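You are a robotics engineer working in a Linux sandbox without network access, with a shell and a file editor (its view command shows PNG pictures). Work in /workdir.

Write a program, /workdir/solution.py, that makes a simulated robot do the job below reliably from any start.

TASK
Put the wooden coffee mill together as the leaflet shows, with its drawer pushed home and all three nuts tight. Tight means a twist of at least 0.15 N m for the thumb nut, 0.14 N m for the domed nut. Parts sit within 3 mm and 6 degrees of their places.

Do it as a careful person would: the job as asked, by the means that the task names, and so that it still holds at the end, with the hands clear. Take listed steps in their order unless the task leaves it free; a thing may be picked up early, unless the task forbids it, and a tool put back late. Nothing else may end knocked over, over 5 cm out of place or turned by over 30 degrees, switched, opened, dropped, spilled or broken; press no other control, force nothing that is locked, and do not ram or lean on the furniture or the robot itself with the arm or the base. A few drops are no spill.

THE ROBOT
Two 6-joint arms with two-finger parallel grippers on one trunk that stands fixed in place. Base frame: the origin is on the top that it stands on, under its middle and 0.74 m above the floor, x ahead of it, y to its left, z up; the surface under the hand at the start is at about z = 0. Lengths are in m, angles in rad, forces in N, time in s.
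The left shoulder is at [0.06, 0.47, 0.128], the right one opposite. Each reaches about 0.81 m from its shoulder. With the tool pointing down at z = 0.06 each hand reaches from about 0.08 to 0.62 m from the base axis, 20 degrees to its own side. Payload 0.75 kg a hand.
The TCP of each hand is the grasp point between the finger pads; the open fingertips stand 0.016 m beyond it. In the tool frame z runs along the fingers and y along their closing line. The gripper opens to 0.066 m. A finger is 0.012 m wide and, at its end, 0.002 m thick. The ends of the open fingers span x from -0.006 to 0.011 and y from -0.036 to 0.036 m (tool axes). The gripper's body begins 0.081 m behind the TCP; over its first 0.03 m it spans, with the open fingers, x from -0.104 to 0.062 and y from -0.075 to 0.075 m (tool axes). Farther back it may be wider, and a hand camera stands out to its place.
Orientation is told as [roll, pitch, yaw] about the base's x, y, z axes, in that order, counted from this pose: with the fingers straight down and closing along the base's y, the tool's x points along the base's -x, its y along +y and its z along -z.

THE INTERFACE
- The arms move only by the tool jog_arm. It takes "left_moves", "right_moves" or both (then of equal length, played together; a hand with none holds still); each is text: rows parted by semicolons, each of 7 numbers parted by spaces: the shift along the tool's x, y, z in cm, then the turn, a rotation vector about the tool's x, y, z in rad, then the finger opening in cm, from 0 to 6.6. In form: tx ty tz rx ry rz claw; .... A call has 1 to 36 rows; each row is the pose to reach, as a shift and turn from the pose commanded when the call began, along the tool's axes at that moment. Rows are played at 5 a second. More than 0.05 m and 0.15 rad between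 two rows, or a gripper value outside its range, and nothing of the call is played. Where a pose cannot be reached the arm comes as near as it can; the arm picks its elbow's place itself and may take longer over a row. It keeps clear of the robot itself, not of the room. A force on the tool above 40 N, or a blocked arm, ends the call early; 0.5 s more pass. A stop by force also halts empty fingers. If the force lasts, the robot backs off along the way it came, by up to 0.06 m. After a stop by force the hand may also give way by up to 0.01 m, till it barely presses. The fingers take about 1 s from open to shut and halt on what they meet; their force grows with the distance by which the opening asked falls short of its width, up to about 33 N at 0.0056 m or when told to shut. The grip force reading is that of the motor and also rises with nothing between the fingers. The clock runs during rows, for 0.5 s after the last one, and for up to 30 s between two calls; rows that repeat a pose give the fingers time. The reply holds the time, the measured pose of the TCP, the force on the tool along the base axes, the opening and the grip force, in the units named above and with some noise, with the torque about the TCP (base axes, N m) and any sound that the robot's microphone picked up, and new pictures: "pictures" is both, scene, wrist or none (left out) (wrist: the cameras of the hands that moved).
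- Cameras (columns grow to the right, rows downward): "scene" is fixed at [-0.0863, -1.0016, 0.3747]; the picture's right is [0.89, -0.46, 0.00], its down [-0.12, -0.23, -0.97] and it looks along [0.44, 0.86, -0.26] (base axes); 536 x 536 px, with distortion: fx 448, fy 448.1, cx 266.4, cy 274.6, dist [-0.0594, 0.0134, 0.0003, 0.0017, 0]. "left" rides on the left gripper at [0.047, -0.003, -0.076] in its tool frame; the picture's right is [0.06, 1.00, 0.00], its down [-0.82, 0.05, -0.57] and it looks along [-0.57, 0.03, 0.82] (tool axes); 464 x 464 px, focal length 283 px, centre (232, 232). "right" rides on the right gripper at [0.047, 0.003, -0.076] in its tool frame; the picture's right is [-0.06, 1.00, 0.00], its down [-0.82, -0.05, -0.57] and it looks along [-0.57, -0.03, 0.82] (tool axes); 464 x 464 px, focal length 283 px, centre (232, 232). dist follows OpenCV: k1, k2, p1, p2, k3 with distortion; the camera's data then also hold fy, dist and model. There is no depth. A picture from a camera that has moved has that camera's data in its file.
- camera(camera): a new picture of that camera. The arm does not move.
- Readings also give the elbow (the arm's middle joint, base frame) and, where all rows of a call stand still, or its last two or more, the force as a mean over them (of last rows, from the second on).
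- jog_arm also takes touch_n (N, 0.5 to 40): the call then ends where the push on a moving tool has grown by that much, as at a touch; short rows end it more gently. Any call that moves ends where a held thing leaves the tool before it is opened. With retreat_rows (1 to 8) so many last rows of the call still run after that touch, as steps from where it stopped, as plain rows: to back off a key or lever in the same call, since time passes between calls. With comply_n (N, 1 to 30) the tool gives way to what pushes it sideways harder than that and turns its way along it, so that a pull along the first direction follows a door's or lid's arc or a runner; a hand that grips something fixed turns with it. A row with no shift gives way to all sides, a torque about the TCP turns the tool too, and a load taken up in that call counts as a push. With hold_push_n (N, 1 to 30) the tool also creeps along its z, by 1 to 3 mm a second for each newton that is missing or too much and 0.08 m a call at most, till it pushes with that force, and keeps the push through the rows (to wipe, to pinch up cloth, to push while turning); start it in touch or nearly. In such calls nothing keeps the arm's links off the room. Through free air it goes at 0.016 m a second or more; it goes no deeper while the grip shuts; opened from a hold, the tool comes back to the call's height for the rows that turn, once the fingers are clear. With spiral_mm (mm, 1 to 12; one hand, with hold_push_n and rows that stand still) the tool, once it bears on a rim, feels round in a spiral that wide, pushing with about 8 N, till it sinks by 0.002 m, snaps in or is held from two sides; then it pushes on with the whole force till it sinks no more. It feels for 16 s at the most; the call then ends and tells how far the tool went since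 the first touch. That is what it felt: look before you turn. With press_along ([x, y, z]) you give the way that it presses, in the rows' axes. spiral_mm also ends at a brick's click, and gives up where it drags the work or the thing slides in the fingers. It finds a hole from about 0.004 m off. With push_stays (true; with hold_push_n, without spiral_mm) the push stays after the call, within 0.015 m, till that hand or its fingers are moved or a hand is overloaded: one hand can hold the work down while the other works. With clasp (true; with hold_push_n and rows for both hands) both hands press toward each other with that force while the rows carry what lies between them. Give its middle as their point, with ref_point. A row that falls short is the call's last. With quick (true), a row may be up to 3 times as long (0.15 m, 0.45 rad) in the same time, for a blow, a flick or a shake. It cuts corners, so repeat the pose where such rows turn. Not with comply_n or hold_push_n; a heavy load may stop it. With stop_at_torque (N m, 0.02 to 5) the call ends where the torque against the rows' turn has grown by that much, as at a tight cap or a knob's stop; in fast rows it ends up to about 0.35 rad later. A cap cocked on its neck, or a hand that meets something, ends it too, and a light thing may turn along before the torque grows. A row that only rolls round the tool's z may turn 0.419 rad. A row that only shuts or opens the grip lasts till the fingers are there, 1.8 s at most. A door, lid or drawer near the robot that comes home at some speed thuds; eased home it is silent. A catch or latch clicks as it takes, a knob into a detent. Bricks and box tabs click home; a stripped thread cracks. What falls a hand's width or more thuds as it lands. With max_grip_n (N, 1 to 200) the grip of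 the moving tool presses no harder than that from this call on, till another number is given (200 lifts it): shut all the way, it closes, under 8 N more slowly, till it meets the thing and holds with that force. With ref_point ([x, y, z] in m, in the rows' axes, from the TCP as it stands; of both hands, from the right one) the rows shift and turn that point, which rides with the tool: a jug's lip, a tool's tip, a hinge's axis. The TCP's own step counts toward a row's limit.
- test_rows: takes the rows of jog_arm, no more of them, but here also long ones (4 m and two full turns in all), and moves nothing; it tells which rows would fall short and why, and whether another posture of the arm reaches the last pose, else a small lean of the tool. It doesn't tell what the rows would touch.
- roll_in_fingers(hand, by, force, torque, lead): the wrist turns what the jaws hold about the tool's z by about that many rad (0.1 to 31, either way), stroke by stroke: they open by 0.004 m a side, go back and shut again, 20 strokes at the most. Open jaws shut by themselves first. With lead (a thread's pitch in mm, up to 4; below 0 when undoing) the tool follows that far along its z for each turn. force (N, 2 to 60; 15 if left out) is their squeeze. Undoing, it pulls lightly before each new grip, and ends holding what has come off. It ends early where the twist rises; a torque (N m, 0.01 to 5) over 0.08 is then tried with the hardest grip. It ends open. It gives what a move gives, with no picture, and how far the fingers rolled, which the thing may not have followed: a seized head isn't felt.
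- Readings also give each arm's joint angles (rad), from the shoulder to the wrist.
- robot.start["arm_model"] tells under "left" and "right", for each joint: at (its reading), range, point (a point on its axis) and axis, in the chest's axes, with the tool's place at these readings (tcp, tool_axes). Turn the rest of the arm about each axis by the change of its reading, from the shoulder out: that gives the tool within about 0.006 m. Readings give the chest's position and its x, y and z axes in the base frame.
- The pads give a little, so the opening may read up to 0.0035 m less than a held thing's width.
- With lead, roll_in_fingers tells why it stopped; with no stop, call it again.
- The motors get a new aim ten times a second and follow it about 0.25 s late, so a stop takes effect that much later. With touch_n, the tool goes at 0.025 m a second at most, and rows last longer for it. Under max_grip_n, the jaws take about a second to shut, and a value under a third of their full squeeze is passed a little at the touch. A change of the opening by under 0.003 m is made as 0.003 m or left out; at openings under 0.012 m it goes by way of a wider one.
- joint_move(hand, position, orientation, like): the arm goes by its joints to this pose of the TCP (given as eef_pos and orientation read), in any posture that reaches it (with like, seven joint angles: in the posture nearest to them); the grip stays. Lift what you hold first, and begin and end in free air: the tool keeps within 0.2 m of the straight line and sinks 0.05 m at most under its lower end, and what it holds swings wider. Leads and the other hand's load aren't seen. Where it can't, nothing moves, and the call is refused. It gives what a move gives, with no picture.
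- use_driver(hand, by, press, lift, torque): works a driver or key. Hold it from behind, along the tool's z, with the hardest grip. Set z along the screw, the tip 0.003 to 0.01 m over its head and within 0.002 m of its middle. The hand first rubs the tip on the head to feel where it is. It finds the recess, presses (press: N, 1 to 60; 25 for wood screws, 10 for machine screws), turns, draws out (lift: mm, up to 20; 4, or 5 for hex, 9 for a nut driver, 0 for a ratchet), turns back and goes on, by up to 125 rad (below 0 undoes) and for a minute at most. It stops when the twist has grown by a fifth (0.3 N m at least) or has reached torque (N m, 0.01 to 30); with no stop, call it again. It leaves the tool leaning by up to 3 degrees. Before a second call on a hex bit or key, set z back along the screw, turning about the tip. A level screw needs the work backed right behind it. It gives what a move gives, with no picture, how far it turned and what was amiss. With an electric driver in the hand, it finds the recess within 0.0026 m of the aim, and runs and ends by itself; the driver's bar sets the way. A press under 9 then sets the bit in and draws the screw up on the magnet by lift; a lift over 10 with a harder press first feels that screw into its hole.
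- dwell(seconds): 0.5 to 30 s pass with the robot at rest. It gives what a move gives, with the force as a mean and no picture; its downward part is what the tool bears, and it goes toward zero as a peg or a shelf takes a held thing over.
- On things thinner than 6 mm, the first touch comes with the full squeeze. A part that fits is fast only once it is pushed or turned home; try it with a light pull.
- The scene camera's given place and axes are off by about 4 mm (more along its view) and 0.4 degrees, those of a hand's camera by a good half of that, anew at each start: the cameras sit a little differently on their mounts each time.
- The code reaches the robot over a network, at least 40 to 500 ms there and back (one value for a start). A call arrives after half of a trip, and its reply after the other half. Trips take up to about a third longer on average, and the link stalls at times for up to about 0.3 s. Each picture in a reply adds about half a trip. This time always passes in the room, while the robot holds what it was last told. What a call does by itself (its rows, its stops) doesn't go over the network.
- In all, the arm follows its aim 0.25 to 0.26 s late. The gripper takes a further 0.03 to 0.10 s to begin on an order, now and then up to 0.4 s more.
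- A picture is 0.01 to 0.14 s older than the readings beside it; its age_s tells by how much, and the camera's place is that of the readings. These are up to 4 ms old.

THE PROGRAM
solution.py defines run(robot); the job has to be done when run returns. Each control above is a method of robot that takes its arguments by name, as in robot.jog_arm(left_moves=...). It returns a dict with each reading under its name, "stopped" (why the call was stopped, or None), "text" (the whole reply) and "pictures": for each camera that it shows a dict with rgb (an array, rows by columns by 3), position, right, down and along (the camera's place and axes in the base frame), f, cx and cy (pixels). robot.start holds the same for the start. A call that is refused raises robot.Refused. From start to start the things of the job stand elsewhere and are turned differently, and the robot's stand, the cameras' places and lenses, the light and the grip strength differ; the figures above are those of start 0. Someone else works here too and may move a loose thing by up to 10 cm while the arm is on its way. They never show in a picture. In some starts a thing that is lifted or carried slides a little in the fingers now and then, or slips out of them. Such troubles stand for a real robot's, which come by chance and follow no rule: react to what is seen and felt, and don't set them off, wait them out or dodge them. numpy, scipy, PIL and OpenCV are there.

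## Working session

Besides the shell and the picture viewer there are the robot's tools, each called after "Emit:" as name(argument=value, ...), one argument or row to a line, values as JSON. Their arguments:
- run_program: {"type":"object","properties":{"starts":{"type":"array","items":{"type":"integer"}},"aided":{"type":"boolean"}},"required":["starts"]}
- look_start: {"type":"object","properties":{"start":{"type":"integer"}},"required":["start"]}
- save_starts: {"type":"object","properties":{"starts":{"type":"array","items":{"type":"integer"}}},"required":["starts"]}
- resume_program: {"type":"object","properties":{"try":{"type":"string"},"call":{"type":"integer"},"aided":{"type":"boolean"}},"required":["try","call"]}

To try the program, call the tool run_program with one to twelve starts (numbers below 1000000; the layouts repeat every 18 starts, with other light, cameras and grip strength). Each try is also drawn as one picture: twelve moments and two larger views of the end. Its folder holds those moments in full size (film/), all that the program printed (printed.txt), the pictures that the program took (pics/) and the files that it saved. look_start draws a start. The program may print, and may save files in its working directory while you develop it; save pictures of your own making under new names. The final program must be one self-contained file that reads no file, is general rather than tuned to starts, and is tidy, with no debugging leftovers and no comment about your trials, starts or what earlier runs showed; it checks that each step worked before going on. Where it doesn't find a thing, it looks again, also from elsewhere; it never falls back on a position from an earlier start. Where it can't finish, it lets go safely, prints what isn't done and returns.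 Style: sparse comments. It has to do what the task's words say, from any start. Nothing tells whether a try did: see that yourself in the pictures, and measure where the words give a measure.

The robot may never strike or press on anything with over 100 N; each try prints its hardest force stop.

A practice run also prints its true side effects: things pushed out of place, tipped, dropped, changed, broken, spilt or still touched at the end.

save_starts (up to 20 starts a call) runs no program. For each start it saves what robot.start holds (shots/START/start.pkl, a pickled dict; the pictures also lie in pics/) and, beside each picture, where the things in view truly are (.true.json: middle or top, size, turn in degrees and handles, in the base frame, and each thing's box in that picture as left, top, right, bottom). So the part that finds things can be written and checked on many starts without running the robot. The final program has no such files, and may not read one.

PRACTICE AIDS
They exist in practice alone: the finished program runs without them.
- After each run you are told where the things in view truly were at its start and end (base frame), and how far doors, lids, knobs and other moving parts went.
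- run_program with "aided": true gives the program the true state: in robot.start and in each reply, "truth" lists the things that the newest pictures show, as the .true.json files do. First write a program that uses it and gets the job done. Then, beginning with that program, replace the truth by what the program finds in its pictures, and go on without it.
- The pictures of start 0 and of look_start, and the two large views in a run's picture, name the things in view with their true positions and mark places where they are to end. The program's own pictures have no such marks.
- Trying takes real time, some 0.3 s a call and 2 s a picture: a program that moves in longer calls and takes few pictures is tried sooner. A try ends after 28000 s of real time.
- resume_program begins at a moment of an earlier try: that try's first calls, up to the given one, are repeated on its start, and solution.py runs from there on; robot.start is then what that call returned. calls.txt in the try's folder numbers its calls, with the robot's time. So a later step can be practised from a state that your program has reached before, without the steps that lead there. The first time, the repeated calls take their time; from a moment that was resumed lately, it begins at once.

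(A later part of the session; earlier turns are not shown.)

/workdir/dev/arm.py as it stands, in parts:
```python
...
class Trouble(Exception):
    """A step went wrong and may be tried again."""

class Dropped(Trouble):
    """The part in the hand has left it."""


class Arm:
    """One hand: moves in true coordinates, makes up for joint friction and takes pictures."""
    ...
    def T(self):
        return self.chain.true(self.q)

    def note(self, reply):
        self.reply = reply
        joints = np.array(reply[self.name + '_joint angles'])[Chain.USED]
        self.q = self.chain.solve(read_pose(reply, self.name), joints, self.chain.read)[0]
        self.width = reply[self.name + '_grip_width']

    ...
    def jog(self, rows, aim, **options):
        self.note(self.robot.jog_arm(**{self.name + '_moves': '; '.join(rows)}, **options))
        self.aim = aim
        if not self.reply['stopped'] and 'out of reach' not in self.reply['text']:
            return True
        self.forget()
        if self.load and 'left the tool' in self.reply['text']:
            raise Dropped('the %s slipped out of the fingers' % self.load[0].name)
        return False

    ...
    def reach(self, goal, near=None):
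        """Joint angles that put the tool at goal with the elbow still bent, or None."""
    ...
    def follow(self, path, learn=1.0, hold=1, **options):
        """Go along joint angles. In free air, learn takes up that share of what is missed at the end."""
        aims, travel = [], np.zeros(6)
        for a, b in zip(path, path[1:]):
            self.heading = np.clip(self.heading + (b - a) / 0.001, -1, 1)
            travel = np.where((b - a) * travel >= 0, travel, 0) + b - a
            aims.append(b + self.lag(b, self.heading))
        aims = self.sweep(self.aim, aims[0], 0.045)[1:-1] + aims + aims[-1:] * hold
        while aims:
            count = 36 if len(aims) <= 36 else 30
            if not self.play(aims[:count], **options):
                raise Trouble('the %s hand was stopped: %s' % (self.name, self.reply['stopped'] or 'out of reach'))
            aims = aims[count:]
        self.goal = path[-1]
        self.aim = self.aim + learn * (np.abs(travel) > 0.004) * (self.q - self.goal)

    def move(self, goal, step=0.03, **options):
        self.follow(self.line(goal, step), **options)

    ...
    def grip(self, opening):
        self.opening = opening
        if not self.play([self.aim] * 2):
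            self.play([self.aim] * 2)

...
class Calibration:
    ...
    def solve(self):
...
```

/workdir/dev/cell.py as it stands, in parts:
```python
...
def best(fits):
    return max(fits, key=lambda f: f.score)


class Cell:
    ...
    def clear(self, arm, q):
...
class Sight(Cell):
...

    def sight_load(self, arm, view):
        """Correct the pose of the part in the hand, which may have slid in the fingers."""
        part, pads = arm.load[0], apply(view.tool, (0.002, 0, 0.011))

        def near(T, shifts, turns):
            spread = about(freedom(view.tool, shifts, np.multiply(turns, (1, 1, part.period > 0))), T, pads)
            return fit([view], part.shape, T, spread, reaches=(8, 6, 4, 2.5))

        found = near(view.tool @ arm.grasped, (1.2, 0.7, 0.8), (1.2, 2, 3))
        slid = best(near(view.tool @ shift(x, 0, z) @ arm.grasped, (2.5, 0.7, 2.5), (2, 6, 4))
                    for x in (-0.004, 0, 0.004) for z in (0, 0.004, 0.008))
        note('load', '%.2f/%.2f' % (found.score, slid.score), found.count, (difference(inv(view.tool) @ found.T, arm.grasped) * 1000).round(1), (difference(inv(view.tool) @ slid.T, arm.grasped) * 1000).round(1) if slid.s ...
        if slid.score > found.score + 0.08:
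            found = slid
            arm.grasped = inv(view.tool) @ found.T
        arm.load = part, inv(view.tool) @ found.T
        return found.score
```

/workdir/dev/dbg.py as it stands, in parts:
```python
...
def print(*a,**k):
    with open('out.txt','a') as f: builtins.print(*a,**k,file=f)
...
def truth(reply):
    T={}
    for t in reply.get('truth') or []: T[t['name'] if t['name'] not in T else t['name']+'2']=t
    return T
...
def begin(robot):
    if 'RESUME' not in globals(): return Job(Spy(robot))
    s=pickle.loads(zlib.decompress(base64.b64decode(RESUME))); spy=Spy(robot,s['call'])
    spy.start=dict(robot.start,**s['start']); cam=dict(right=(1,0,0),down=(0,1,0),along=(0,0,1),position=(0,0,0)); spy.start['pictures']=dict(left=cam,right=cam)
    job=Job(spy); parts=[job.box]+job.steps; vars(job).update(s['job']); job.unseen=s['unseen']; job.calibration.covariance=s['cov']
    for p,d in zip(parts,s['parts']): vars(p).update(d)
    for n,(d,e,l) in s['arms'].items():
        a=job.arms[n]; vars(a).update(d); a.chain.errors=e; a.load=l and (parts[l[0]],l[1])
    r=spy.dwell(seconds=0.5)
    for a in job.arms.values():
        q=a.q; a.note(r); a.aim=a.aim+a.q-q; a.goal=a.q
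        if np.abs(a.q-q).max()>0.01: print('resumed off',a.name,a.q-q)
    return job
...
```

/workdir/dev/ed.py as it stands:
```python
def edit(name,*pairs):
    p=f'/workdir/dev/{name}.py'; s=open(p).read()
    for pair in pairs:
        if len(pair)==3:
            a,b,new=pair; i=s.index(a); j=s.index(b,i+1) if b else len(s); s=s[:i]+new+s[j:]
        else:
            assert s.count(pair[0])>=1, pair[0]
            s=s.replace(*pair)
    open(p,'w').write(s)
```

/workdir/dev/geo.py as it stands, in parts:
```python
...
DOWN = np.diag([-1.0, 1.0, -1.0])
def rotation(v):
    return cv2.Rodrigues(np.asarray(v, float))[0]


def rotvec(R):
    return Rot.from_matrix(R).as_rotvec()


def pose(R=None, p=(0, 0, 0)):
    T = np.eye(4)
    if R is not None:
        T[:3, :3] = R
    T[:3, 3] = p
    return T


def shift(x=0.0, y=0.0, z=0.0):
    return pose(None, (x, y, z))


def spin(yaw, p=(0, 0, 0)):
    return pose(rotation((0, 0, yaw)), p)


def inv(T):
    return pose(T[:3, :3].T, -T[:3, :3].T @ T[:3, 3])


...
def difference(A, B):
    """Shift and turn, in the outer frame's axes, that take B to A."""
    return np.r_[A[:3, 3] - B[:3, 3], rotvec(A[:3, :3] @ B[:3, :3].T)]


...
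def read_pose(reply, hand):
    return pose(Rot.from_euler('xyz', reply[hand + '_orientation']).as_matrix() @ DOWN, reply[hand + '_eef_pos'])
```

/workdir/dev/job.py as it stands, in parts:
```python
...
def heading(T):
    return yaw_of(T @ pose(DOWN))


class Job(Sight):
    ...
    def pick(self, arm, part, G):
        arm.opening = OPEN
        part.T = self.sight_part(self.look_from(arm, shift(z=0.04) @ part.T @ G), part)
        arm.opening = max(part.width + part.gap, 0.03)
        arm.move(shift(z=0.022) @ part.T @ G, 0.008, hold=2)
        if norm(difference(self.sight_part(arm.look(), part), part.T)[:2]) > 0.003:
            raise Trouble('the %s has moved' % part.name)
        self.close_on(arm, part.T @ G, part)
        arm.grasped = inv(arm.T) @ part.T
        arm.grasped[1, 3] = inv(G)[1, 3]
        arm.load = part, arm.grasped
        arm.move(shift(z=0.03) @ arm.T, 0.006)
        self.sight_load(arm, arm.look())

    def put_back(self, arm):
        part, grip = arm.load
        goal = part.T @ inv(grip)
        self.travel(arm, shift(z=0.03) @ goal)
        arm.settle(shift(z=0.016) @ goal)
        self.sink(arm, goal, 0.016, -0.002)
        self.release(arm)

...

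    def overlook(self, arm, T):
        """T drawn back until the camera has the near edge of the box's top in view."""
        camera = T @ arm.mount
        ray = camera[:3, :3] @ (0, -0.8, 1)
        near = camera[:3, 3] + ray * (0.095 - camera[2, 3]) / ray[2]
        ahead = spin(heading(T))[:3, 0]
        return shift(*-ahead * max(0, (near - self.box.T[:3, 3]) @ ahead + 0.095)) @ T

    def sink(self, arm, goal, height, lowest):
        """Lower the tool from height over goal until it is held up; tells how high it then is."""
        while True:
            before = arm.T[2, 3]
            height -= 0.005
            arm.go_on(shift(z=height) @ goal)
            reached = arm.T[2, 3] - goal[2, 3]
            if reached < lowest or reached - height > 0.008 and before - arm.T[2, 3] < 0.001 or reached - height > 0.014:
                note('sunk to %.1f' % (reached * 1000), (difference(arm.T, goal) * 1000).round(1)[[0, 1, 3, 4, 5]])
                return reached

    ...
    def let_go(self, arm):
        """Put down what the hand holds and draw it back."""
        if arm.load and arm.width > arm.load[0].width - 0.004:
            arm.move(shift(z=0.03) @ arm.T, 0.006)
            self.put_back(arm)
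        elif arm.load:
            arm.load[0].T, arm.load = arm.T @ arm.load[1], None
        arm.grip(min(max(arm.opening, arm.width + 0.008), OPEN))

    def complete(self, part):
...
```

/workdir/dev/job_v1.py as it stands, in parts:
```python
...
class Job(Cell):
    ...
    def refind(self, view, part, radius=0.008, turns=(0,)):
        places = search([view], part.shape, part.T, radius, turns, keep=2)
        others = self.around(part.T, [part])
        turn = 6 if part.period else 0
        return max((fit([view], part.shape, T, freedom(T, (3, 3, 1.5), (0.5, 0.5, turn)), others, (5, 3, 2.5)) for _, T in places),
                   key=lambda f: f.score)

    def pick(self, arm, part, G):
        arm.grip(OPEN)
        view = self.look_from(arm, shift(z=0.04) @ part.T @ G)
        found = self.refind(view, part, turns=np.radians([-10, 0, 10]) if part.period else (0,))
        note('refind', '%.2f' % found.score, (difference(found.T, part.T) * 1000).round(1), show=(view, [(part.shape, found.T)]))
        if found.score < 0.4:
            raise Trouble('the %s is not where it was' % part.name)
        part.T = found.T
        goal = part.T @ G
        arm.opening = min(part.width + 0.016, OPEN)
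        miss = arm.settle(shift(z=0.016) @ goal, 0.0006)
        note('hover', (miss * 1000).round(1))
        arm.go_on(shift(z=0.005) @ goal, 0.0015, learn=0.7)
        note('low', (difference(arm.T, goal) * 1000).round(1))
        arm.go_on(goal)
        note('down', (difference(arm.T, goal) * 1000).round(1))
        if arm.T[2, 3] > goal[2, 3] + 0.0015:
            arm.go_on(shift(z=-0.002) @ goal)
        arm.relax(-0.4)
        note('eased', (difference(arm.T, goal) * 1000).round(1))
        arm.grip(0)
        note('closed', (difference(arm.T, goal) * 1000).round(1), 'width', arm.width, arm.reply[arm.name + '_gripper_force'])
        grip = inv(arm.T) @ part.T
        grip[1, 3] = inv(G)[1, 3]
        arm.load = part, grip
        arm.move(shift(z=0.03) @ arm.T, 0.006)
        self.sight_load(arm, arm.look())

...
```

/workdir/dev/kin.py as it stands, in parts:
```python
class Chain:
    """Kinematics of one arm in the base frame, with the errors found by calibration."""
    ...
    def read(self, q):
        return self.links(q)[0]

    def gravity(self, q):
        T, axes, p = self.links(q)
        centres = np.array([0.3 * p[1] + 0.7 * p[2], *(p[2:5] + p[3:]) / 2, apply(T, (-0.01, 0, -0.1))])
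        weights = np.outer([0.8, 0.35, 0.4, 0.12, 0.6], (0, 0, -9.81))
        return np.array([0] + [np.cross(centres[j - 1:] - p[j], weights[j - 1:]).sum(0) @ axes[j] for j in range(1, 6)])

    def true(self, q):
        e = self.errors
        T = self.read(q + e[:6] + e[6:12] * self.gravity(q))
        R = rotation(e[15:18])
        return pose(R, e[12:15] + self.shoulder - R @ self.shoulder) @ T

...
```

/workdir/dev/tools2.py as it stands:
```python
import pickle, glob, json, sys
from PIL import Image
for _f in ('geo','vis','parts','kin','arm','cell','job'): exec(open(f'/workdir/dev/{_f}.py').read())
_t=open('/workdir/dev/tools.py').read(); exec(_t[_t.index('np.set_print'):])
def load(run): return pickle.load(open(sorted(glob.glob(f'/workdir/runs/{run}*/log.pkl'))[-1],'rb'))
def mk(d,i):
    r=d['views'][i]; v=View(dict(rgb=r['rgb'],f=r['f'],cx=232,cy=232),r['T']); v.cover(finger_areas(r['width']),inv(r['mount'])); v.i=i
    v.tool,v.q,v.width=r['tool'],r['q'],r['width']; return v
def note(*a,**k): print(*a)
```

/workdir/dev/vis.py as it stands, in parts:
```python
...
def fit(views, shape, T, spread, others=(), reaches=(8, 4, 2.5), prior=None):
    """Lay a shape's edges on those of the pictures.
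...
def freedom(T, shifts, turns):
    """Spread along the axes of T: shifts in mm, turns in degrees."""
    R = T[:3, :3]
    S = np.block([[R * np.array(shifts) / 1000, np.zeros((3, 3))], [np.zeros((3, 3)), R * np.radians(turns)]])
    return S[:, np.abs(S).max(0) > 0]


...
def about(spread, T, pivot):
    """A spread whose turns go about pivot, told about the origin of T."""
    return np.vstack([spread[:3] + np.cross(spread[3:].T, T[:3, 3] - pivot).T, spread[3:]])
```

Emit:
resume_program(
  try="026_start22",
  call=59,
  aided=true,
)

```text
start 22: the program ran to its end; ended at 727 s after 274 calls; force stops 0; side effects: none; picture: runs/029_start22/film.png
truly, at the start (base frame, m): mill box middle [0.227, -0.039, 0.077], turned -83.0 degrees; grounds drawer middle [0.275, 0.27, 0.031], turned -85.0 degrees; burr ring middle [0.389, 0.296, 0.027], turned -85.0 degrees; burr shaft middle [0.383, 0.195, 0.075], turned -85.0 degrees; brass hopper middle [0.259, 0.133, 0.027], turned -85.0 degrees; shaft bridge middle [0.415, -0.33, 0.026], turned -90.0 degrees; notched collar middle [0.295, -0.42, 0.015], turned -90.0 degrees; mill crank middle [0.337, -0.324, 0.04], turned -90.0 degrees; domed nut middle [0.235, -0.37, 0.02], turned -90.0 degrees; thumb nut middle [0.245, -0.25, 0.016], turned -90.0 degrees; thumb nut middle [0.245, -0.31, 0.016], turned -90.0 degrees; mill fittings board middle [0.325, -0.33, 0.011], turned -90.0 degrees; box mill leaflet middle [0.581, -0.419, 0.133], turned -92.0 degrees; mill parts board middle [0.322, 0.209, 0.012], turned -85.0 degrees
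truly, at the end (base frame, m): mill box middle [0.243, -0.031, 0.077], turned -84.0 degrees; grounds drawer middle [0.222, -0.034, 0.031], turned -84.0 degrees; burr ring middle [0.244, -0.032, 0.092], turned -122.0 degrees; burr shaft middle [0.243, -0.031, 0.117], turned -83.0 degrees; brass hopper middle [0.203, 0.065, 0.022], turned -85.0 degrees; shaft bridge middle [0.415, -0.33, 0.026], turned -90.0 degrees; notched collar middle [0.295, -0.42, 0.015], turned -90.0 degrees; mill crank middle [0.337, -0.324, 0.04], turned -90.0 degrees; domed nut middle [0.235, -0.37, 0.02], turned -90.0 degrees; thumb nut middle [0.245, -0.25, 0.016], turned -90.0 degrees; thumb nut middle [0.245, -0.31, 0.016], turned -90.0 degrees; mill parts board middle [0.321, 0.21, 0.012], turned -84.0 degrees; mill fittings board middle [0.325, -0.33, 0.011], turned -90.0 degrees; box mill leaflet middle [0.581, -0.419, 0.133], turned -92.0 degrees
```

```bash
cd /workdir; sed 's/<[0-9]* v[0-9]*>//' runs/029*/out.txt | grep -v '^\[[0-9]*\] \(box 0\.[6-9]\|refind\)' 
```

```text
[60] box off [-15.   0.   0.]
[70] closed [-0.1  1.2 -0.9] width 0.0429 31.6
[74] box off [-3.3  2.1 16.8]
[74] drawer grasp [ 0.034  -0.0188  0.0374] 12.032113697747281
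[87] closed [-0.4  0.3 -0.1] width 0.003 32.2
[89] load 0.59/0.60 401 [ 0.1  0.4  0.5 -1.5 -8.2  7.4]  
[93] load 0.56/0.57 396 [ 0.   0.2  0.7  3.3 -8.6  9.2]  
   TRUTH mill box [0.238, -0.038] -82/0; grounds drawer [  -2 -121   31] 0/0
[98] in [-0.2 -0.6 -0.8] [ 0.1 -0.2 -0.2 -0.8  0.1 -1.2]
[103] drawer out 42.4 0.65 202 
   TRUTH mill box [0.238, -0.038] -82/0; grounds drawer [ -1 -62  31] 0/0
[109] drawer out 0.4 0.50 172 
   TRUTH mill box [0.24, -0.038] -82/0; grounds drawer [  0 -20  31] 0/0
== STATE done0 call 109 t None
[109] plan burr ring cost 0.35 yaw [-30. -67.] lean 10.0
[121] closed [-0.9 -0.1  0.3] width 0.0392 32.0
[123] load 0.67/0.67 395 [ -0.6   0.1  -0.2   2.9 -12.2   0. ]  
[125] load 0.60/0.60 408 [ 0.6 -0.1 -0.7 12.4 27.1  0. ]  
[127] load 0.59/0.59 407 [ 0.8 -0.  -1.   4.7 30.1 -0. ]  
[134] sunk to 19.7 [ -0.1  -0.9 -12.  -12.   -0.5]
[138] load 0.54/0.55 404 [ 1.5  0.2 -0.3  0.6 61.2 -0. ]  
[140] load 0.54/0.54 407 [ 1.6 -0.  -0.5  5.2 60.7  0. ]  
[147] sunk to 19.6 [ -0.1  -1.4 -17.2  -7.7   0.1]
[151] load 0.52/0.54 411 [ 2.1  0.1 -0.2  4.7 82.9 -0. ]  
[153] load 0.53/0.54 405 [ 2.3 -0.2 -0.6 11.2 84.7 -0. ]  
[160] sunk to 19.9 [  0.6  -1.8 -19.2  -7.7   0.4]
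[164] load 0.24/0.44 406 [ 0.7 -0.4  0.3 11.  66.4  0. ] [  5.4   0.1  -2.8   5.5 193.4   0. ] 
[166] load 0.49/0.52 396 [  3.    0.1  -1.   -5.3 107.6  -0. ]  
[173] sunk to 21.6 [  0.3  -3.1 -28.7  -8.8   0. ]
[177] load 0.31/0.47 390 [ 1.8 -0.2 -1.6  3.2 82.3 -0. ] [  4.9   0.3   0.9 -21.  207.5   0. ] 
[179] load 0.45/0.44 377 [ 2.2 -0.6 -1.9 19.6 90.7  0. ]  
[186] sunk to 18.9 [  0.4  -2.8 -25.   -6.2   0. ]
[190] load 0.37/0.50 383 [ -2.2   0.1   1.8   8.  -44.5   0. ] [  -2.7    0.1    2.4    4.8 -130.6    0. ] 
[192] load 0.49/0.51 391 [ -1.2  -0.3   0.4  10.9 -51.1   0. ]  
[203] sunk to -0.6 [  0.5  -2.2 -14.1  -8.5   3.7]
[207] seated burr ring 0.63 398 [0.7 0.4 0.2 7.7 6.5 0.1] 
   TRUTH mill box [0.243, -0.031] -84/0; burr ring [ 0  1 92] -39/0
== STATE done1 call 207 t None
[207] plan burr shaft cost 0.11 yaw [-74. -69.] lean 10.0
[219] closed [-0.8  0.4  0.1] width 0.0101 32.2
[221] load 0.57/0.59 245 [ 0.8  0.5  0.  -0.3  9.1 22.7]  
[223] load 0.66/0.66 241 [ -1.7   0.8  -0.2  -6.2 -19.5   9.1]  
[225] load 0.61/0.61 248 [ 1.8  0.2 -0.3 -1.9 19.2 -1.8]  
[241] sunk to -0.8 [  0.3  -2.9 -22.7 -12.9   0.7]
[245] seated burr shaft 0.67 202 [-0.3  0.1  0.5 -5.1 -4.1 42.5] 
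   TRUTH mill box [0.243, -0.031] -84/0; burr shaft [  0   0 117] 1/0
== STATE done2 call 245 t None
[245] plan hopper cost 0.29 yaw [ -45. -114.] lean 11.0
[257] closed [-0.5 -0.4  1.3] width 0.0021 31.7
[259] load 0.45/0.68 546 [ 1.   1.6 -0.6 -6.   6.9  0. ] [  1.5   0.9  -1.4 -34.3  -3.4   0. ] 
  [260] jog_arm NOTE stopped in row 9 (left hand): the held thing left the tool
Trouble with the hopper: the hopper slipped out of the fingers.
   TRUTH mill box [0.243, -0.031] -84/0; brass hopper [-112  -18   25] -1/20
[269] sunk to -2.8 [-0.  -1.1 -3.8  1.1 -0.6]
[275] find box 0.62 448 [-1.3 -1.1  0.   1.7] 
[283] survey hopper 0.41 0.40
[291] survey hopper 0.35 0.32 0.17 0.16 0.15
Trouble with the hopper: the hopper is not to be seen.
   TRUTH mill box [0.243, -0.031] -84/0; brass hopper [-100  -30   22] -1/14
[295] find box 0.63 454 [ 0.  -0.3  0.4 -0.9] 
[303] survey hopper 0.17 0.17 0.17 0.16 0.15
[311] survey hopper 0.37 0.36 0.21 0.16 0.16
Trouble with the hopper: the hopper is not to be seen.
   TRUTH mill box [0.243, -0.031] -84/0; brass hopper [-100  -30   22] -1/14
[315] find box 0.63 460 [-0.1  0.6  0.2  0.6] 
[323] survey hopper 0.17 0.17 0.16 0.16 0.16
[331] survey hopper 0.36 0.36 0.20 0.17 0.17
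Trouble with the hopper: the hopper is not to be seen.
   TRUTH mill box [0.243, -0.031] -84/0; brass hopper [-100  -30   22] -1/14
Traceback (most recent call last):
  File "solution.py", line 1752, in run
    try: main(job,SPY[0])
         ~~~~^^^^^^^^^^^^
  File "solution.py", line 1759, in main
    job.complete(part); job.done=k+1
    ~~~~~~~~~~~~^^^^^^
  File "solution.py", line 1675, in complete
    raise Trouble('the %s is not done' % part.name)
<run_path>.Trouble: the hopper is not done
```

```bash
cd /workdir; export OMP_NUM_THREADS=1; grep 'load\|box 0' runs/029*/out.txt | sed -n 12,22p; cat > dev/k4.py <<'E'
exec(open('/workdir/dev/tools2.py').read())
d=load(sys.argv[1]); first=int(sys.argv[2]); a,b=int(sys.argv[3]),int(sys.argv[4]); name=sys.argv[5]; hand=sys.argv[6]
st=pickle.loads(list(d['states'].values())[0]); ch=Chain(d['start']['arm_model'][hand],np.array(d['start']['chest position'])); ch.errors=st['arms'][hand][1]
for n in range(a,b):
    k,kw,r=d['log'][n-first-1]
    q=ch.solve(read_pose(r,hand),np.array(r[hand+'_joint angles'])[Chain.USED],ch.read)[0]; T=ch.true(q)
    t=truth(r) if r.get('truth') else {}
    print(n,k,(T[:3,3]*1000).round(1),(rotvec(T[:3,:3]@DOWN)*1000).round(),[(t[x]['centre'],t[x]['tilt']) for x in (name,'mill box') if x in t], r[hand+'_ft_force'])
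E
python3 dev/k4.py 029 59 124 148 'burr ring' left
```

```text
[125] load 0.60/0.60 408 [ 0.6 -0.1 -0.7 12.4 27.1  0. ]  <17 v15>
[125] box 0.67 540 [0.3 0.7 0.  8.5] <18 v15>
[127] load 0.59/0.59 407 [ 0.8 -0.  -1.   4.7 30.1 -0. ]  <19 v16>
[127] box 0.75 464 [0.2 0.3 0.1 2.7] <20 v16>
[138] load 0.54/0.55 404 [ 1.5  0.2 -0.3  0.6 61.2 -0. ]  <21 v17>
[138] box 0.65 530 [-1.5  1.7 -0.1 -4.4] <22 v17>
[140] load 0.54/0.54 407 [ 1.6 -0.  -0.5  5.2 60.7  0. ]  <23 v18>
[140] box 0.71 485 [0.2 0.3 0.  1.9] <24 v18>
[151] load 0.52/0.54 411 [ 2.1  0.1 -0.2  4.7 82.9 -0. ]  <25 v19>
[151] box 0.64 508 [-1.8  3.6 -0.1 -1.9] <26 v19>
[153] load 0.53/0.54 405 [ 2.3 -0.2 -0.6 11.2 84.7 -0. ]  <27 v20>
124 jog_arm [233.    8.5 176.3] [ -108.  -182. -1181.] [([0.224, 0.006, 0.151], 0), ([0.24, -0.038, 0.077], 0)] [0.3, -2.7, 24.9]Traceback (most recent call last):
  File "/workdir/dev/k4.py", line 6, in <module>
    q=ch.solve(read_pose(r,hand),np.array(r[hand+'_joint angles'])[Chain.USED],ch.read)[0]; T=ch.true(q)
               ~~~~~~~~~^^^^^^^^
  File "<string>", line 71, in read_pose
KeyError: 'left_orientation'
```

```bash
cd /workdir; export OMP_NUM_THREADS=1; sed -i "s/^    q=ch.solve/    if k=='camera': continue\n    q=ch.solve/" dev/k4.py; python3 dev/k4.py 029 59 124 148 'burr ring' left; ./s 029 x2 c3 g1.3 19 23 27 f20
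```

```text
124 jog_arm [233.    8.5 176.3] [ -108.  -182. -1181.] [([0.224, 0.006, 0.151], 0), ([0.24, -0.038, 0.077], 0)] [0.3, -2.7, 24.9]
126 jog_arm [249.5 -33.8 142.3] [  -96.  -168. -1168.] [([0.24, -0.036, 0.117], 1), ([0.24, -0.038, 0.077], 0)] [2.4, -7.0, 2.8]
128 jog_arm [253.7 -33.4 137.2] [ -107.  -181. -1165.] [([0.244, -0.036, 0.112], 0), ([0.24, -0.038, 0.077], 0)] [1.5, 0.7, 15.6]
129 jog_arm [249.5 -34.6 124.2] [ -100.  -156. -1171.] [([0.24, -0.037, 0.099], 1), ([0.24, -0.037, 0.077], 0)] [-0.8, 5.0, -1.5]
130 jog_arm [248.7 -34.7 137.5] [ -111.  -173. -1161.] [([0.239, -0.037, 0.112], 0), ([0.239, -0.035, 0.077], 0)] [1.8, -3.4, 3.3]
131 jog_arm [250.4 -34.5 138.8] [ -111.  -172. -1172.] [([0.241, -0.037, 0.113], 0), ([0.239, -0.035, 0.077], 0)] [0.5, 0.4, 2.2]
132 jog_arm [250.5 -36.3 137.1] [ -108.  -184. -1167.] [([0.241, -0.039, 0.112], 1), ([0.239, -0.036, 0.077], 0)] [3.9, -6.8, 11.1]
133 jog_arm [250.4 -36.1 137. ] [ -113.  -192. -1167.] [([0.242, -0.039, 0.112], 1), ([0.239, -0.036, 0.077], 0)] [4.4, -7.7, 15.5]
134 jog_arm [250.4 -35.9 136.8] [ -116.  -200. -1167.] [([0.242, -0.039, 0.112], 2), ([0.239, -0.036, 0.077], 0)] [1.5, -4.2, 17.4]
135 jog_arm [250.2 -35.9 136.8] [ -113.  -200. -1167.] [([0.242, -0.039, 0.112], 2), ([0.239, -0.036, 0.077], 0)] [3.0, -8.6, 2.1]
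136 jog_arm [249.2 -34.9 154.3] [ -101.  -196. -1168.] [([0.241, -0.037, 0.129], 2), ([0.239, -0.036, 0.077], 0)] [0.2, 1.8, -8.0]
137 jog_arm [231.6  10.5 176.4] [ -134.  -224. -1159.] [([0.223, 0.008, 0.151], 0), ([0.239, -0.036, 0.077], 0)] [0.9, -3.0, 23.2]
139 jog_arm [248.3 -31.  137.2] [ -113.  -180. -1163.] [([0.239, -0.033, 0.112], 2), ([0.239, -0.036, 0.077], 0)] [0.4, -2.6, 10.5]
141 jog_arm [248.2 -31.1 123.9] [ -105.  -186. -1167.] [([0.239, -0.033, 0.098], 2), ([0.238, -0.034, 0.077], 0)] [1.3, -2.0, 2.2]
142 jog_arm [248.3 -31.3 137.6] [ -121.  -198. -1168.] [([0.239, -0.034, 0.112], 1), ([0.238, -0.032, 0.077], 0)] [2.4, -4.1, 10.7]
143 jog_arm [248.9 -32.4 138.3] [ -123.  -206. -1167.] [([0.24, -0.035, 0.112], 1), ([0.238, -0.032, 0.077], 0)] [0.3, -1.0, 1.3]
144 jog_arm [248.7 -32.3 141.5] [ -126.  -208. -1167.] [([0.24, -0.035, 0.116], 0), ([0.238, -0.032, 0.077], 0)] [1.7, -2.6, 3.0]
145 jog_arm [248.8 -33.2 137.8] [ -127.  -208. -1168.] [([0.24, -0.036, 0.112], 0), ([0.238, -0.032, 0.077], 0)] [2.1, -4.0, 9.6]
146 jog_arm [248.9 -34.2 137.6] [ -134.  -218. -1167.] [([0.24, -0.037, 0.112], 0), ([0.238, -0.032, 0.077], 0)] [4.0, -8.6, 15.1]
147 jog_arm [248.8 -34.  137.5] [ -139.  -226. -1167.] [([0.24, -0.037, 0.112], 1), ([0.238, -0.032, 0.077], 0)] [2.6, -5.6, 18.3]
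```

View /workdir/v/a.png

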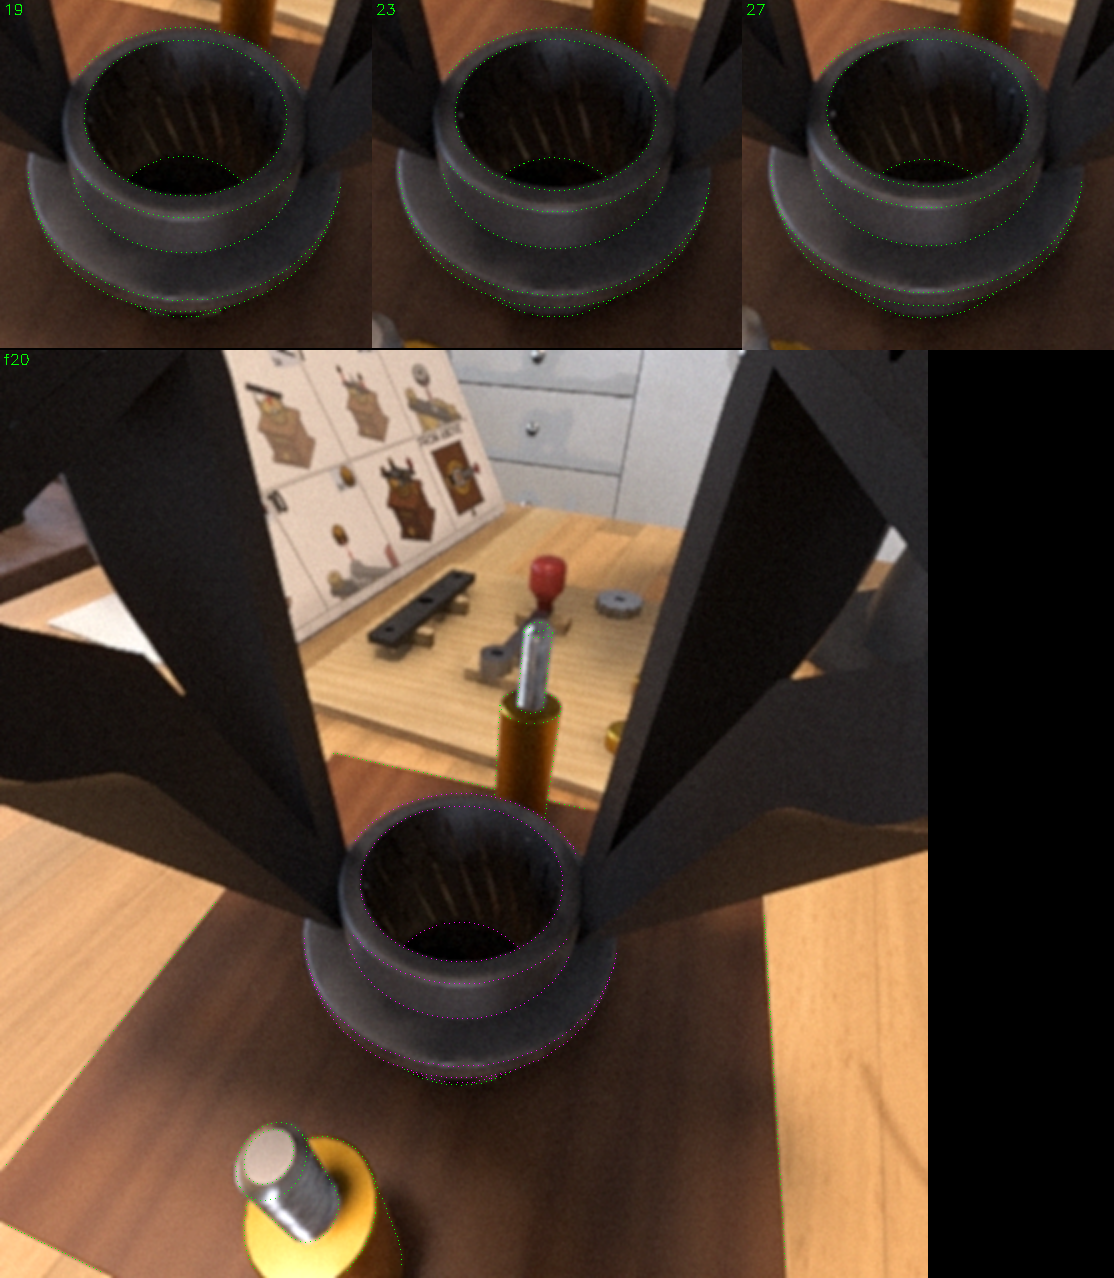

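```bash
cd /workdir; export OMP_NUM_THREADS=1; cat > dev/k5.py <<'E'
exec(open('/workdir/dev/tools2.py').read())
def track(d,hand,aim=None,first=0):
    ch=Chain(d['start']['arm_model'][hand],np.array(d['start']['chest position']))
    def joints(r): return ch.solve(read_pose(r,hand),np.array(r[hand+'_joint angles'])[Chain.USED],ch.read)[0]
    q=joints(d['start']); C=ch.read(q if aim is None else aim); a=q; out=[]
    for n,(k,kw,r) in enumerate(d['log']):
        if k!='jog_arm' or hand+'_moves' not in kw: continue
        rows=np.array([[float(v) for v in row.split()] for row in kw[hand+'_moves'].split(';')])
        aims=[a]
        for row in rows: aims.append(ch.solve(C@pose(rotation(row[3:6]),row[:3]/100),aims[-1],ch.read)[0])
        q0=q; q=joints(r); a=aims[-1]; C=ch.read(a)
        out.append(dict(n=n+first+1,aims=np.array(aims),q0=q0,q=q,g=ch.gravity(q),stopped=r['stopped'],f=r[hand+'_ft_force'],z=ch.read(q)[2,3]))
        if r['stopped']: a=q; C=ch.read(q)
    return out
if __name__=='__main__':
    d=load('029'); st=pickle.loads(load('026')['states']['cal'])
    for o in track(d,'left',st['arms']['left'][0]['aim'],59):
        if 108<o['n']<148: print(o['n'],len(o['aims'])-1,'moved',((o['q']-o['q0'])*1000).round()[1:5],'last',((o['aims'][-1]-o['aims'][-min(5,len(o['aims']))])*1000).round()[1:5],'aim-q',((o['aims'][-1]-o['q'])*1000).round(),'g',o['g'][1:3].round(1),'q',o['q'][1:3].round(2),o['f'][2])
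E
python3 dev/k5.py
```

```text
110 32 moved [-725. 1118.  409. -607.] last [ 39.  60.   0. -99.] aim-q [-2.  0.  5. -4. -7.  1.] g [4.8 3.2] q [0.07 1.96] 5.0
112 5 moved [ 19.  51.  -6. -69.] last [ 13.  34.  -4. -46.] aim-q [ 1.  0.  6. -4. -7.  2.] g [4.8 3.1] q [0.09 2.01] 4.2
114 10 moved [ 10.  12.   6. -20.] last [ 4.  4. -5. -7.] aim-q [  3.   1.   4. -11.  -5.   3.] g [4.8 3.1] q [0.1  2.02] 5.2
115 10 moved [ 1. -1.  2. -1.] last [ 4.  3. -5. -7.] aim-q [  5.  -0.   4. -14.  -4.   6.] g [4.9 3.1] q [0.1  2.02] 2.9
116 10 moved [ -2.  -1. -14.   4.] last [ 4.  4. -5. -7.] aim-q [-2.  1.  5. -1. -7. -7.] g [4.8 3.1] q [0.1  2.02] 4.2
117 10 moved [ 1.  3. 14. -6.] last [ 4.  4. -5. -7.] aim-q [ 1.  0.  2. -7. -3.  1.] g [4.8 3.1] q [0.1  2.02] 4.0
118 9 moved [ 19.  13.  -3. -36.] last [  8.   6.   0. -14.] aim-q [-2.  1.  3. -4. -2. -3.] g [4.9 3. ] q [0.12 2.04] 4.9
119 7 moved [ 10.   5.   0. -13.] last [ 5.  4.  0. -8.] aim-q [-2.  1.  5. -4. -3. -3.] g [4.9 3. ] q [0.13 2.04] 4.7
120 2 moved [-0.  2.  2.  4.] last [-22. -10.   1.   7.] aim-q [ -2. -21.  -8.  -5.   0.  -0.] g [4.9 3. ] q [0.13 2.04] -4.0
121 2 moved [-1. -0.  3. -1.] last [0. 0. 0. 0.] aim-q [ -1. -20.  -7.  -8.   1.   4.] g [4.9 3. ] q [0.13 2.04] -0.9
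122 6 moved [-49. -42.  -1. 105.] last [-30. -29.  -1.  59.] aim-q [  0. -33. -14.  -6.   0.   2.] g [4.8 3.1] q [0.08 2.  ] -9.3
124 26 moved [ 256. -693.  -32.  390.] last [ 45.  89.  -0. -96.] aim-q [  0.  17.  24.   2. -16.   0.] g [6.7 3.6] q [0.33 1.31] 24.9
126 11 moved [ 197. -203.   -3.   24.] last [  12.  123.   -0. -121.] aim-q [ -2. -21.  15.   1. -12.  -1.] g [7.6 3.6] q [0.53 1.11] 2.8
128 10 moved [ -7.  30.   2. -40.] last [ 3.  6. -5. -7.] aim-q [  7.  12.  20.   4. -11.   4.] g [7.6 3.6] q [0.52 1.14] 15.6
129 11 moved [21.  5.  8. -3.] last [ 3.  6. -5. -7.] aim-q [  5. -11.  10.  -2.  -3.   8.] g [7.7 3.6] q [0.54 1.14] -1.5
130 12 moved [-21.  -7.  -2.   9.] last [ 3.  6. -5. -7.] aim-q [ 3. -7.  7. -4. -4. -1.] g [7.6 3.6] q [0.52 1.13] 3.3
131 11 moved [ 2. -9.  2.  7.] last [ 3.  6. -5. -7.] aim-q [  6. -11.  10.  -8.  -9.   9.] g [7.6 3.6] q [0.53 1.13] 2.2
132 7 moved [  1.   5. -11. -14.] last [ 1.  7.  0. -8.] aim-q [  2. -14.  21.  -1. -15.   3.] g [7.6 3.6] q [0.53 1.13] 11.1
133 7 moved [ -8.  15.  -0. -16.] last [ 1.  7. -0. -8.] aim-q [  2.  -4.  20.  -1. -14.   3.] g [7.6 3.6] q [0.52 1.15] 15.5
134 7 moved [ -6.  12.  -2. -12.] last [ 1.  6. -0. -8.] aim-q [  2.   4.  21.   1. -17.   3.] g [7.6 3.6] q [0.51 1.16] 17.4
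135 2 moved [ 1. -1. -3.  2.] last [-33. -18.  -5.  14.] aim-q [  1. -30.   4.  -1.  -4.   2.] g [7.6 3.6] q [0.51 1.16] 2.1
136 5 moved [ -2. -57.  -7.  69.] last [ -9. -45.   1.  49.] aim-q [  2. -52.  -5.   2.  -2.  -3.] g [7.6 3.6] q [0.51 1.1 ] -8.0
137 11 moved [-220.  278.    9.  -99.] last [ 30.  85.  -2. -95.] aim-q [ -2.  18.  21.   5. -10.  -2.] g [6.5 3.6] q [0.29 1.38] 23.2
139 11 moved [ 212. -210.   11.   43.] last [  41.  117.   -1. -119.] aim-q [ -2.  -6.  17.   2. -14.  -4.] g [7.5 3.6] q [0.5  1.17] 10.5
141 11 moved [  6.  35. -11. -41.] last [ 3.  6. -5. -7.] aim-q [ 3. -9. 10. -0. -4.  0.] g [7.5 3.6] q [0.51 1.2 ] 2.2
142 12 moved [-19. -12.   6.  13.] last [ 3.  6. -5. -7.] aim-q [  3.  -7.  11.  -3. -10.   1.] g [7.5 3.6] q [0.49 1.19] 10.7
143 11 moved [-1. -0. -4. -6.] last [ 3.  6. -5. -7.] aim-q [  2. -10.   8.   1.  -6.  -1.] g [7.5 3.6] q [0.49 1.19] 1.3
144 11 moved [-4. -4.  2.  5.] last [ 3.  6. -5. -7.] aim-q [ 2. -9.  9.  1. -8. -2.] g [7.5 3.6] q [0.49 1.19] 3.0
145 7 moved [  4.   6.  -0. -11.] last [ 1.  7. -0. -8.] aim-q [  1. -11.  16.   2. -14.  -3.] g [7.5 3.6] q [0.49 1.19] 9.6
146 7 moved [ -4.   9.  -0. -16.] last [ 1.  6. -0. -8.] aim-q [  1.  -4.  20.   2. -13.  -4.] g [7.5 3.6] q [0.49 1.2 ] 15.1
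147 7 moved [ -7.  14.  -0. -16.] last [ 1.  6.  0. -8.] aim-q [  1.   5.  18.   2. -12.  -3.] g [7.4 3.6] q [0.48 1.22] 18.3
```

```bash
cd /workdir; export OMP_NUM_THREADS=1; python3 - <<'E'
exec(open('dev/ed.py').read())
edit('arm',("""            raise Dropped('the %s slipped out of the fingers' % self.load[0].name)
""","""            (part, grip), self.load = self.load, None
            part.T = self.T @ grip
            raise Trouble('the %s slipped out of the fingers' % part.name)
"""),("""class Dropped(Trouble):
    \"\"\"The part in the hand has left it.\"\"\"


""",""),
("(self.q - self.goal)\n","np.clip(self.q - self.goal, -0.01, 0.01)\n"))
edit('job',("    def overlook(self","    def sink(self",'''    def overlook(self, arm, T):
        """A clear pose over T, drawn back until the camera has the near edge of the box's top in view."""
        for rise in np.arange(0, 0.1, 0.01):
            camera = shift(z=rise) @ T @ arm.mount
            ray = camera[:3, :3] @ (0, -0.8, 1)
            near = camera[:3, 3] + ray * (0.095 - camera[2, 3]) / ray[2]
            ahead = spin(heading(T))[:3, 0]
            back = shift(*-ahead * max(0, (near - self.box.T[:3, 3]) @ ahead + 0.095)) @ shift(z=rise) @ T
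            if self.clear(arm, arm.reach(back)):
                return back
        return T

'''),
("""        if arm.load and arm.width > arm.load[0].width - 0.004:
            arm.move(shift(z=0.03) @ arm.T, 0.006)
            self.put_back(arm)
        elif arm.load:
            arm.load[0].T, arm.load = arm.T @ arm.load[1], None
""","""        if arm.load:
            arm.move(shift(z=0.03) @ arm.T, 0.006)
            self.put_back(arm)
"""))
E
./b m5 029 done2
```

```text
/workdir/runs/029_start22/log.pkl call 245
ok 1763 lines
```

Emit:
resume_program(
  try="029_start22",
  call=245,
  aided=true,
)

```text
start 22: the program ran to its end; ended at 1074 s after 246 calls; force stops 1, the hardest at 40 N; side effects: none; picture: runs/030_start22/film.png
truly, at the start (base frame, m): mill box middle [0.227, -0.039, 0.077], turned -83.0 degrees; grounds drawer middle [0.275, 0.27, 0.031], turned -85.0 degrees; burr ring middle [0.389, 0.296, 0.027], turned -85.0 degrees; burr shaft middle [0.383, 0.195, 0.075], turned -85.0 degrees; brass hopper middle [0.259, 0.133, 0.027], turned -85.0 degrees; shaft bridge middle [0.415, -0.33, 0.026], turned -90.0 degrees; notched collar middle [0.295, -0.42, 0.015], turned -90.0 degrees; mill crank middle [0.337, -0.324, 0.04], turned -90.0 degrees; domed nut middle [0.235, -0.37, 0.02], turned -90.0 degrees; thumb nut middle [0.245, -0.25, 0.016], turned -90.0 degrees; thumb nut middle [0.245, -0.31, 0.016], turned -90.0 degrees; mill fittings board middle [0.325, -0.33, 0.011], turned -90.0 degrees; box mill leaflet middle [0.581, -0.419, 0.133], turned -92.0 degrees; mill parts board middle [0.322, 0.209, 0.012], turned -85.0 degrees
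truly, at the end (base frame, m): mill box middle [0.217, -0.057, 0.077], turned -89.0 degrees; grounds drawer middle [0.197, -0.057, 0.031], turned -89.0 degrees; burr ring middle [0.22, -0.059, 0.105], turned -136.0 degrees; burr shaft middle [0.383, 0.195, 0.075], turned -84.0 degrees; brass hopper middle [0.242, -0.04, 0.125], turned -60.0 degrees; shaft bridge middle [0.415, -0.33, 0.026], turned -90.0 degrees; notched collar middle [0.295, -0.42, 0.015], turned -90.0 degrees; mill crank middle [0.337, -0.324, 0.04], turned -90.0 degrees; domed nut middle [0.235, -0.37, 0.02], turned -90.0 degrees; thumb nut middle [0.245, -0.25, 0.016], turned -90.0 degrees; thumb nut middle [0.245, -0.31, 0.016], turned -90.0 degrees; mill parts board middle [0.322, 0.209, 0.012], turned -84.0 degrees; mill fittings board middle [0.325, -0.33, 0.011], turned -90.0 degrees; box mill leaflet middle [0.581, -0.419, 0.133], turned -92.0 degrees
```

```bash
cd /workdir; cat > o <<'E'
#!/bin/bash
for f in /workdir/runs/$1*/out.txt; do echo "## $f"; sed 's/ *<[0-9]* v[0-9]*>//; s/  */ /g' $f | grep -v '^\[[0-9]*\] \(box 0\.[6-9]\|refind.* 0\.[5-9][0-9] \|fingers\)\|== STATE\|^ File\|^ [~^ ]*$' ; done
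E
chmod +x o; ./o 030
```

```text
## /workdir/runs/030_start22/out.txt
resumed off left [-0.3287 -0.0695 0.2355 0.065 -0.1064 -0.3525]
resumed off right [-0.0027 -0.0161 0.0059 0.0028 -0.0029 -0.0031]
[246] plan hopper cost 0.29 yaw [ -45. -114.] lean 11.0
[255] closed [-0.7 -0.4 0.5] width 0.0021 31.8
[257] load 0.46/0.67 547 [ 1.5 1.7 -0.1 -6.5 10.8 0. ] [ 2.1 0.9 -0.9 -35.5 4.6 0. ]
[259] load 0.69/0.69 552 [ -0.2 0.3 0.4 -3.3 -15.2 0. ]
[261] load 0.69/0.69 558 [ 0.1 0.6 -0.1 -13. -9.6 -0. ]
[266] sunk to 25.7 [ -2.2 -0.3 -29.9 -11.9 2.2]
[270] load 0.71/0.71 549 [ -1.1 0.2 0.9 -1.4 -44.4 0. ]
[270] box 0.59 353 [ 0.5 -1. -0.1 -0.5]
[272] load 0.67/0.68 551 [ -1.1 0.2 0.7 -3. -41.1 -0. ]
[277] sunk to 25.0 [ -2.8 0.1 -29.8 -10.7 -2.2]
[281] load 0.69/0.69 554 [ 0. 0.4 0.4 -4.8 -10. 0. ]
[283] load 0.69/0.69 561 [ 0.4 0.7 -0.2 -17.6 -3.9 -0. ]
[288] sunk to 24.7 [ -2.5 -0.1 -27.8 -8.8 -0.4]
[292] load 0.67/0.67 574 [ 1.3 0.1 0.5 0.6 24.9 0. ]
[292] box 0.59 358 [ 0.1 -0.7 -0.1 0.7]
[294] load 0.69/0.69 583 [ 1.8 0.6 -0.3 -17. 30.2 0. ]
[299] sunk to 24.9 [ -2.6 -1.5 -33.5 -7.4 -1.2]
[303] load 0.68/0.68 594 [ 3.8 0.1 -0.1 -2.1 103.7 -0. ]
[303] box 0.59 354 [ 1.7 -2.5 -0.2 -15.3]
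[305] load 0.66/0.66 588 [ 4.2 1.2 -0.9 -31.7 106.2 0. ]
 [309] jog_arm NOTE stopped in row 9 (left hand): the force on the tool passed its limit at 40 N (the readings are from after the stop)
Trouble with the hopper: the left hand was stopped: stopped in row 9 (left hand): the force on the tool passed its limit at 40 N (the readings are from after the stop); the commanded pose is now the measured one.
 TRUTH mill box [0.242, -0.026] -87/0; brass hopper [ -1 -2 144] -66/5
[320] sunk to -0.0 [ 0.7 -3.2 -20.6 -16.5 -2.4]
[326] find box 0.67 450 [-0. -1.5 -0.3 -2.7]
[334] survey hopper 0.60 0.51 0.21
[334] plan hopper cost 0.23 yaw [-45. -27.] lean 11.0
[345] closed [-1.6 -1. 0. ] width 0.0034 31.6
[347] load 0.32/0.68 549 [ -1.6 -0.1 1. -6. -75.9 -0. ] [ 2. 3.1 3.2 -75. -15.4 -0. ]
[349] load 0.52/0.43 570 [ -0.2 -3. -2.7 75.2 -11.4 -0. ]
[351] load 0.30/0.39 560 [ -0.5 -1.8 -0.7 36.5 -14.6 0. ] [ -2.4 -2.1 8.6 34.2 -19.7 -0. ]
[351] box 0.58 380 [-0.2 -0. -0.2 1.1]
[357] sunk to 13.9 [ 3. 0.9 -17.4 -4.4 -3.4]
[361] load 0.36/0.37 536 [-0.2 0.3 -0.2 -1.7 -1.1 0. ]
[363] load 0.37/0.38 539 [ 0.1 -0.1 -1.2 19.5 9.5 0. ]
[363] box 0.57 374 [-0.2 0.4 -0.2 -1.7]
[370] sunk to 13.4 [ 3.3 0.7 -28.6 -12.3 -3.9]
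[374] load 0.37/0.38 539 [ 0.1 0.6 -0.5 -6.2 4.1 -0. ]
[376] load 0.36/0.37 544 [ 0.3 -0.5 -0.5 19.7 11.6 -0. ]
[376] box 0.57 376 [ 0.1 0.6 -0.2 -2.9]
[384] sunk to 11.4 [ 4.3 1.4 -28.1 -11.9 -1. ]
[388] load 0.38/0.39 542 [ 0.6 0.6 -0.1 -9.2 14.5 -0. ]
[390] load 0.37/0.39 546 [ 0.7 -0.3 -0.3 13.7 18.7 0. ]
[390] box 0.58 371 [-0.2 0.1 -0.1 -0. ]
[396] sunk to 14.6 [ 2. 0.1 -19.2 -7.3 -5.8]
[400] load 0.37/0.39 540 [ 0.4 0.7 -0.2 -10.4 10.1 -0. ]
[402] load 0.36/0.38 543 [ 0.5 -0.3 -0.3 11.3 12.2 -0. ]
[402] box 0.56 377 [-0. 0.4 -0.4 1.9]
[410] sunk to 10.0 [ 4.5 1.3 -29.1 -6.5 -3.5]
[414] load 0.37/0.38 548 [ 1.2 0.7 0.2 -12.5 32.5 -0. ]
[416] load 0.37/0.39 554 [ 1.5 -0.1 -0.2 8. 39.5 0. ]
[416] box 0.59 380 [ 0.2 -0.2 -0.2 0.5]
[422] sunk to 14.6 [ 2.3 0.4 -26.4 -6.6 1.3]
Trouble with the hopper: the hopper does not go on.
 TRUTH mill box [0.241, -0.041] -89/0; brass hopper [ -5 0 221] 5/5
[434] sunk to -4.0 [-1.1 -1. -4.6 4.6 0.5]
[440] find box 0.65 446 [-0.8 -3. -0.1 -3.7]
[448] survey hopper 0.60 0.52 0.22 0.21 0.21
[448] plan hopper cost 0.43 yaw [-59. -43.] lean 15.0
[457] closed [-1.1 -0.2 0.3] width 0.0022 32.6
[459] load 0.63/0.64 602 [-1.1 -0.8 -1.1 33.2 -4.2 0. ]
[461] load 0.71/0.71 583 [ -2.4 -0.6 -0.5 32.1 -40.1 -0. ]
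[463] load 0.66/0.66 591 [ -2. -1. -0.9 39.7 -35. -0. ]
 [471] jog_arm NOTE stopped in row 4 (left hand): the held thing left the tool
Trouble with the hopper: the hopper slipped out of the fingers.
 TRUTH mill box [0.217, -0.057] -89/0; brass hopper [-17 31 126] 39/67
[475] find box 0.59 410 [-24.8 -17.4 -0.7 1.2]
[481] survey hopper 0.28 0.27 0.26
[489] survey hopper 0.18 0.17 0.17 0.17 0.16
Trouble with the hopper: the hopper is not to be seen.
 TRUTH mill box [0.217, -0.057] -89/0; brass hopper [-17 25 125] 29/44
Traceback (most recent call last):
<run_path>.Trouble: the hopper is not done
```

```bash
cd /workdir; export OMP_NUM_THREADS=1; python3 - <<'E'
exec(open('dev/ed.py').read())
edit('cell',("    def sight_load(self",None,'''    def sight_load(self, arm, view):
        """Correct the pose of the part in the hand, which may have slid in the fingers."""
        part, pads = arm.load[0], shift(0.002, 0, 0.011)

        def near(T, shifts, turns):
            spread = about(freedom(view.tool, shifts, np.multiply(turns, (1, 1, part.period > 0))), T, (view.tool @ pads)[:3, 3])
            return fit([view], part.shape, T, spread, reaches=(8, 6, 4, 2.5))

        found = near(view.tool @ arm.grasped[-1], (1.2, 0.7, 0.8), (1.2, 2, 3))
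        slides = [(0, z, roll, pitch) for z in (0, 0.004, 0.008) for roll, pitch in ((0, 0), (0.06, 0), (-0.06, 0), (0, 0.13), (0, -0.13))]
        slides += [(x, z, 0, 0) for x in (-0.004, 0.004) for z in (0, 0.005)]
        starts = [pads @ pose(rotation((roll, pitch, 0)), (x, 0, z)) @ inv(pads) @ arm.grasped[0] for x, z, roll, pitch in slides]
        slid = best(near(view.tool @ T, (2.5, 0.7, 2.5), (2, 6, 4)) for T in starts + [arm.load[1]])
        note('load', '%.2f/%.2f' % (found.score, slid.score), found.count, (difference(inv(view.tool) @ found.T, arm.grasped[0]) * 1000).round(1), (difference(inv(view.tool) @ slid.T, arm.grasped[0]) * 1000).round(1) if slid.score > found.score + 0.03 else '', show=(view, [(part.shape, found.T)]))
        if slid.score > found.score + 0.05:
            found = slid
            arm.grasped.append(inv(view.tool) @ found.T)
        arm.load = part, inv(view.tool) @ found.T
        return found.score

'''))
edit('job',("""        arm.grasped = inv(arm.T) @ part.T
        arm.grasped[1, 3] = inv(G)[1, 3]
        arm.load = part, arm.grasped
""","""        grip = inv(arm.T) @ part.T
        grip[1, 3] = inv(G)[1, 3]
        arm.load, arm.grasped = (part, grip), [grip]
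"""))
edit('dbg',("print('resumed off',a.name,a.q-q)","print('resumed off',a.name,a.q-q); assert np.abs(a.q-q).max()<0.04"))
E
./b m5
```

```text
ok 1763 lines
```

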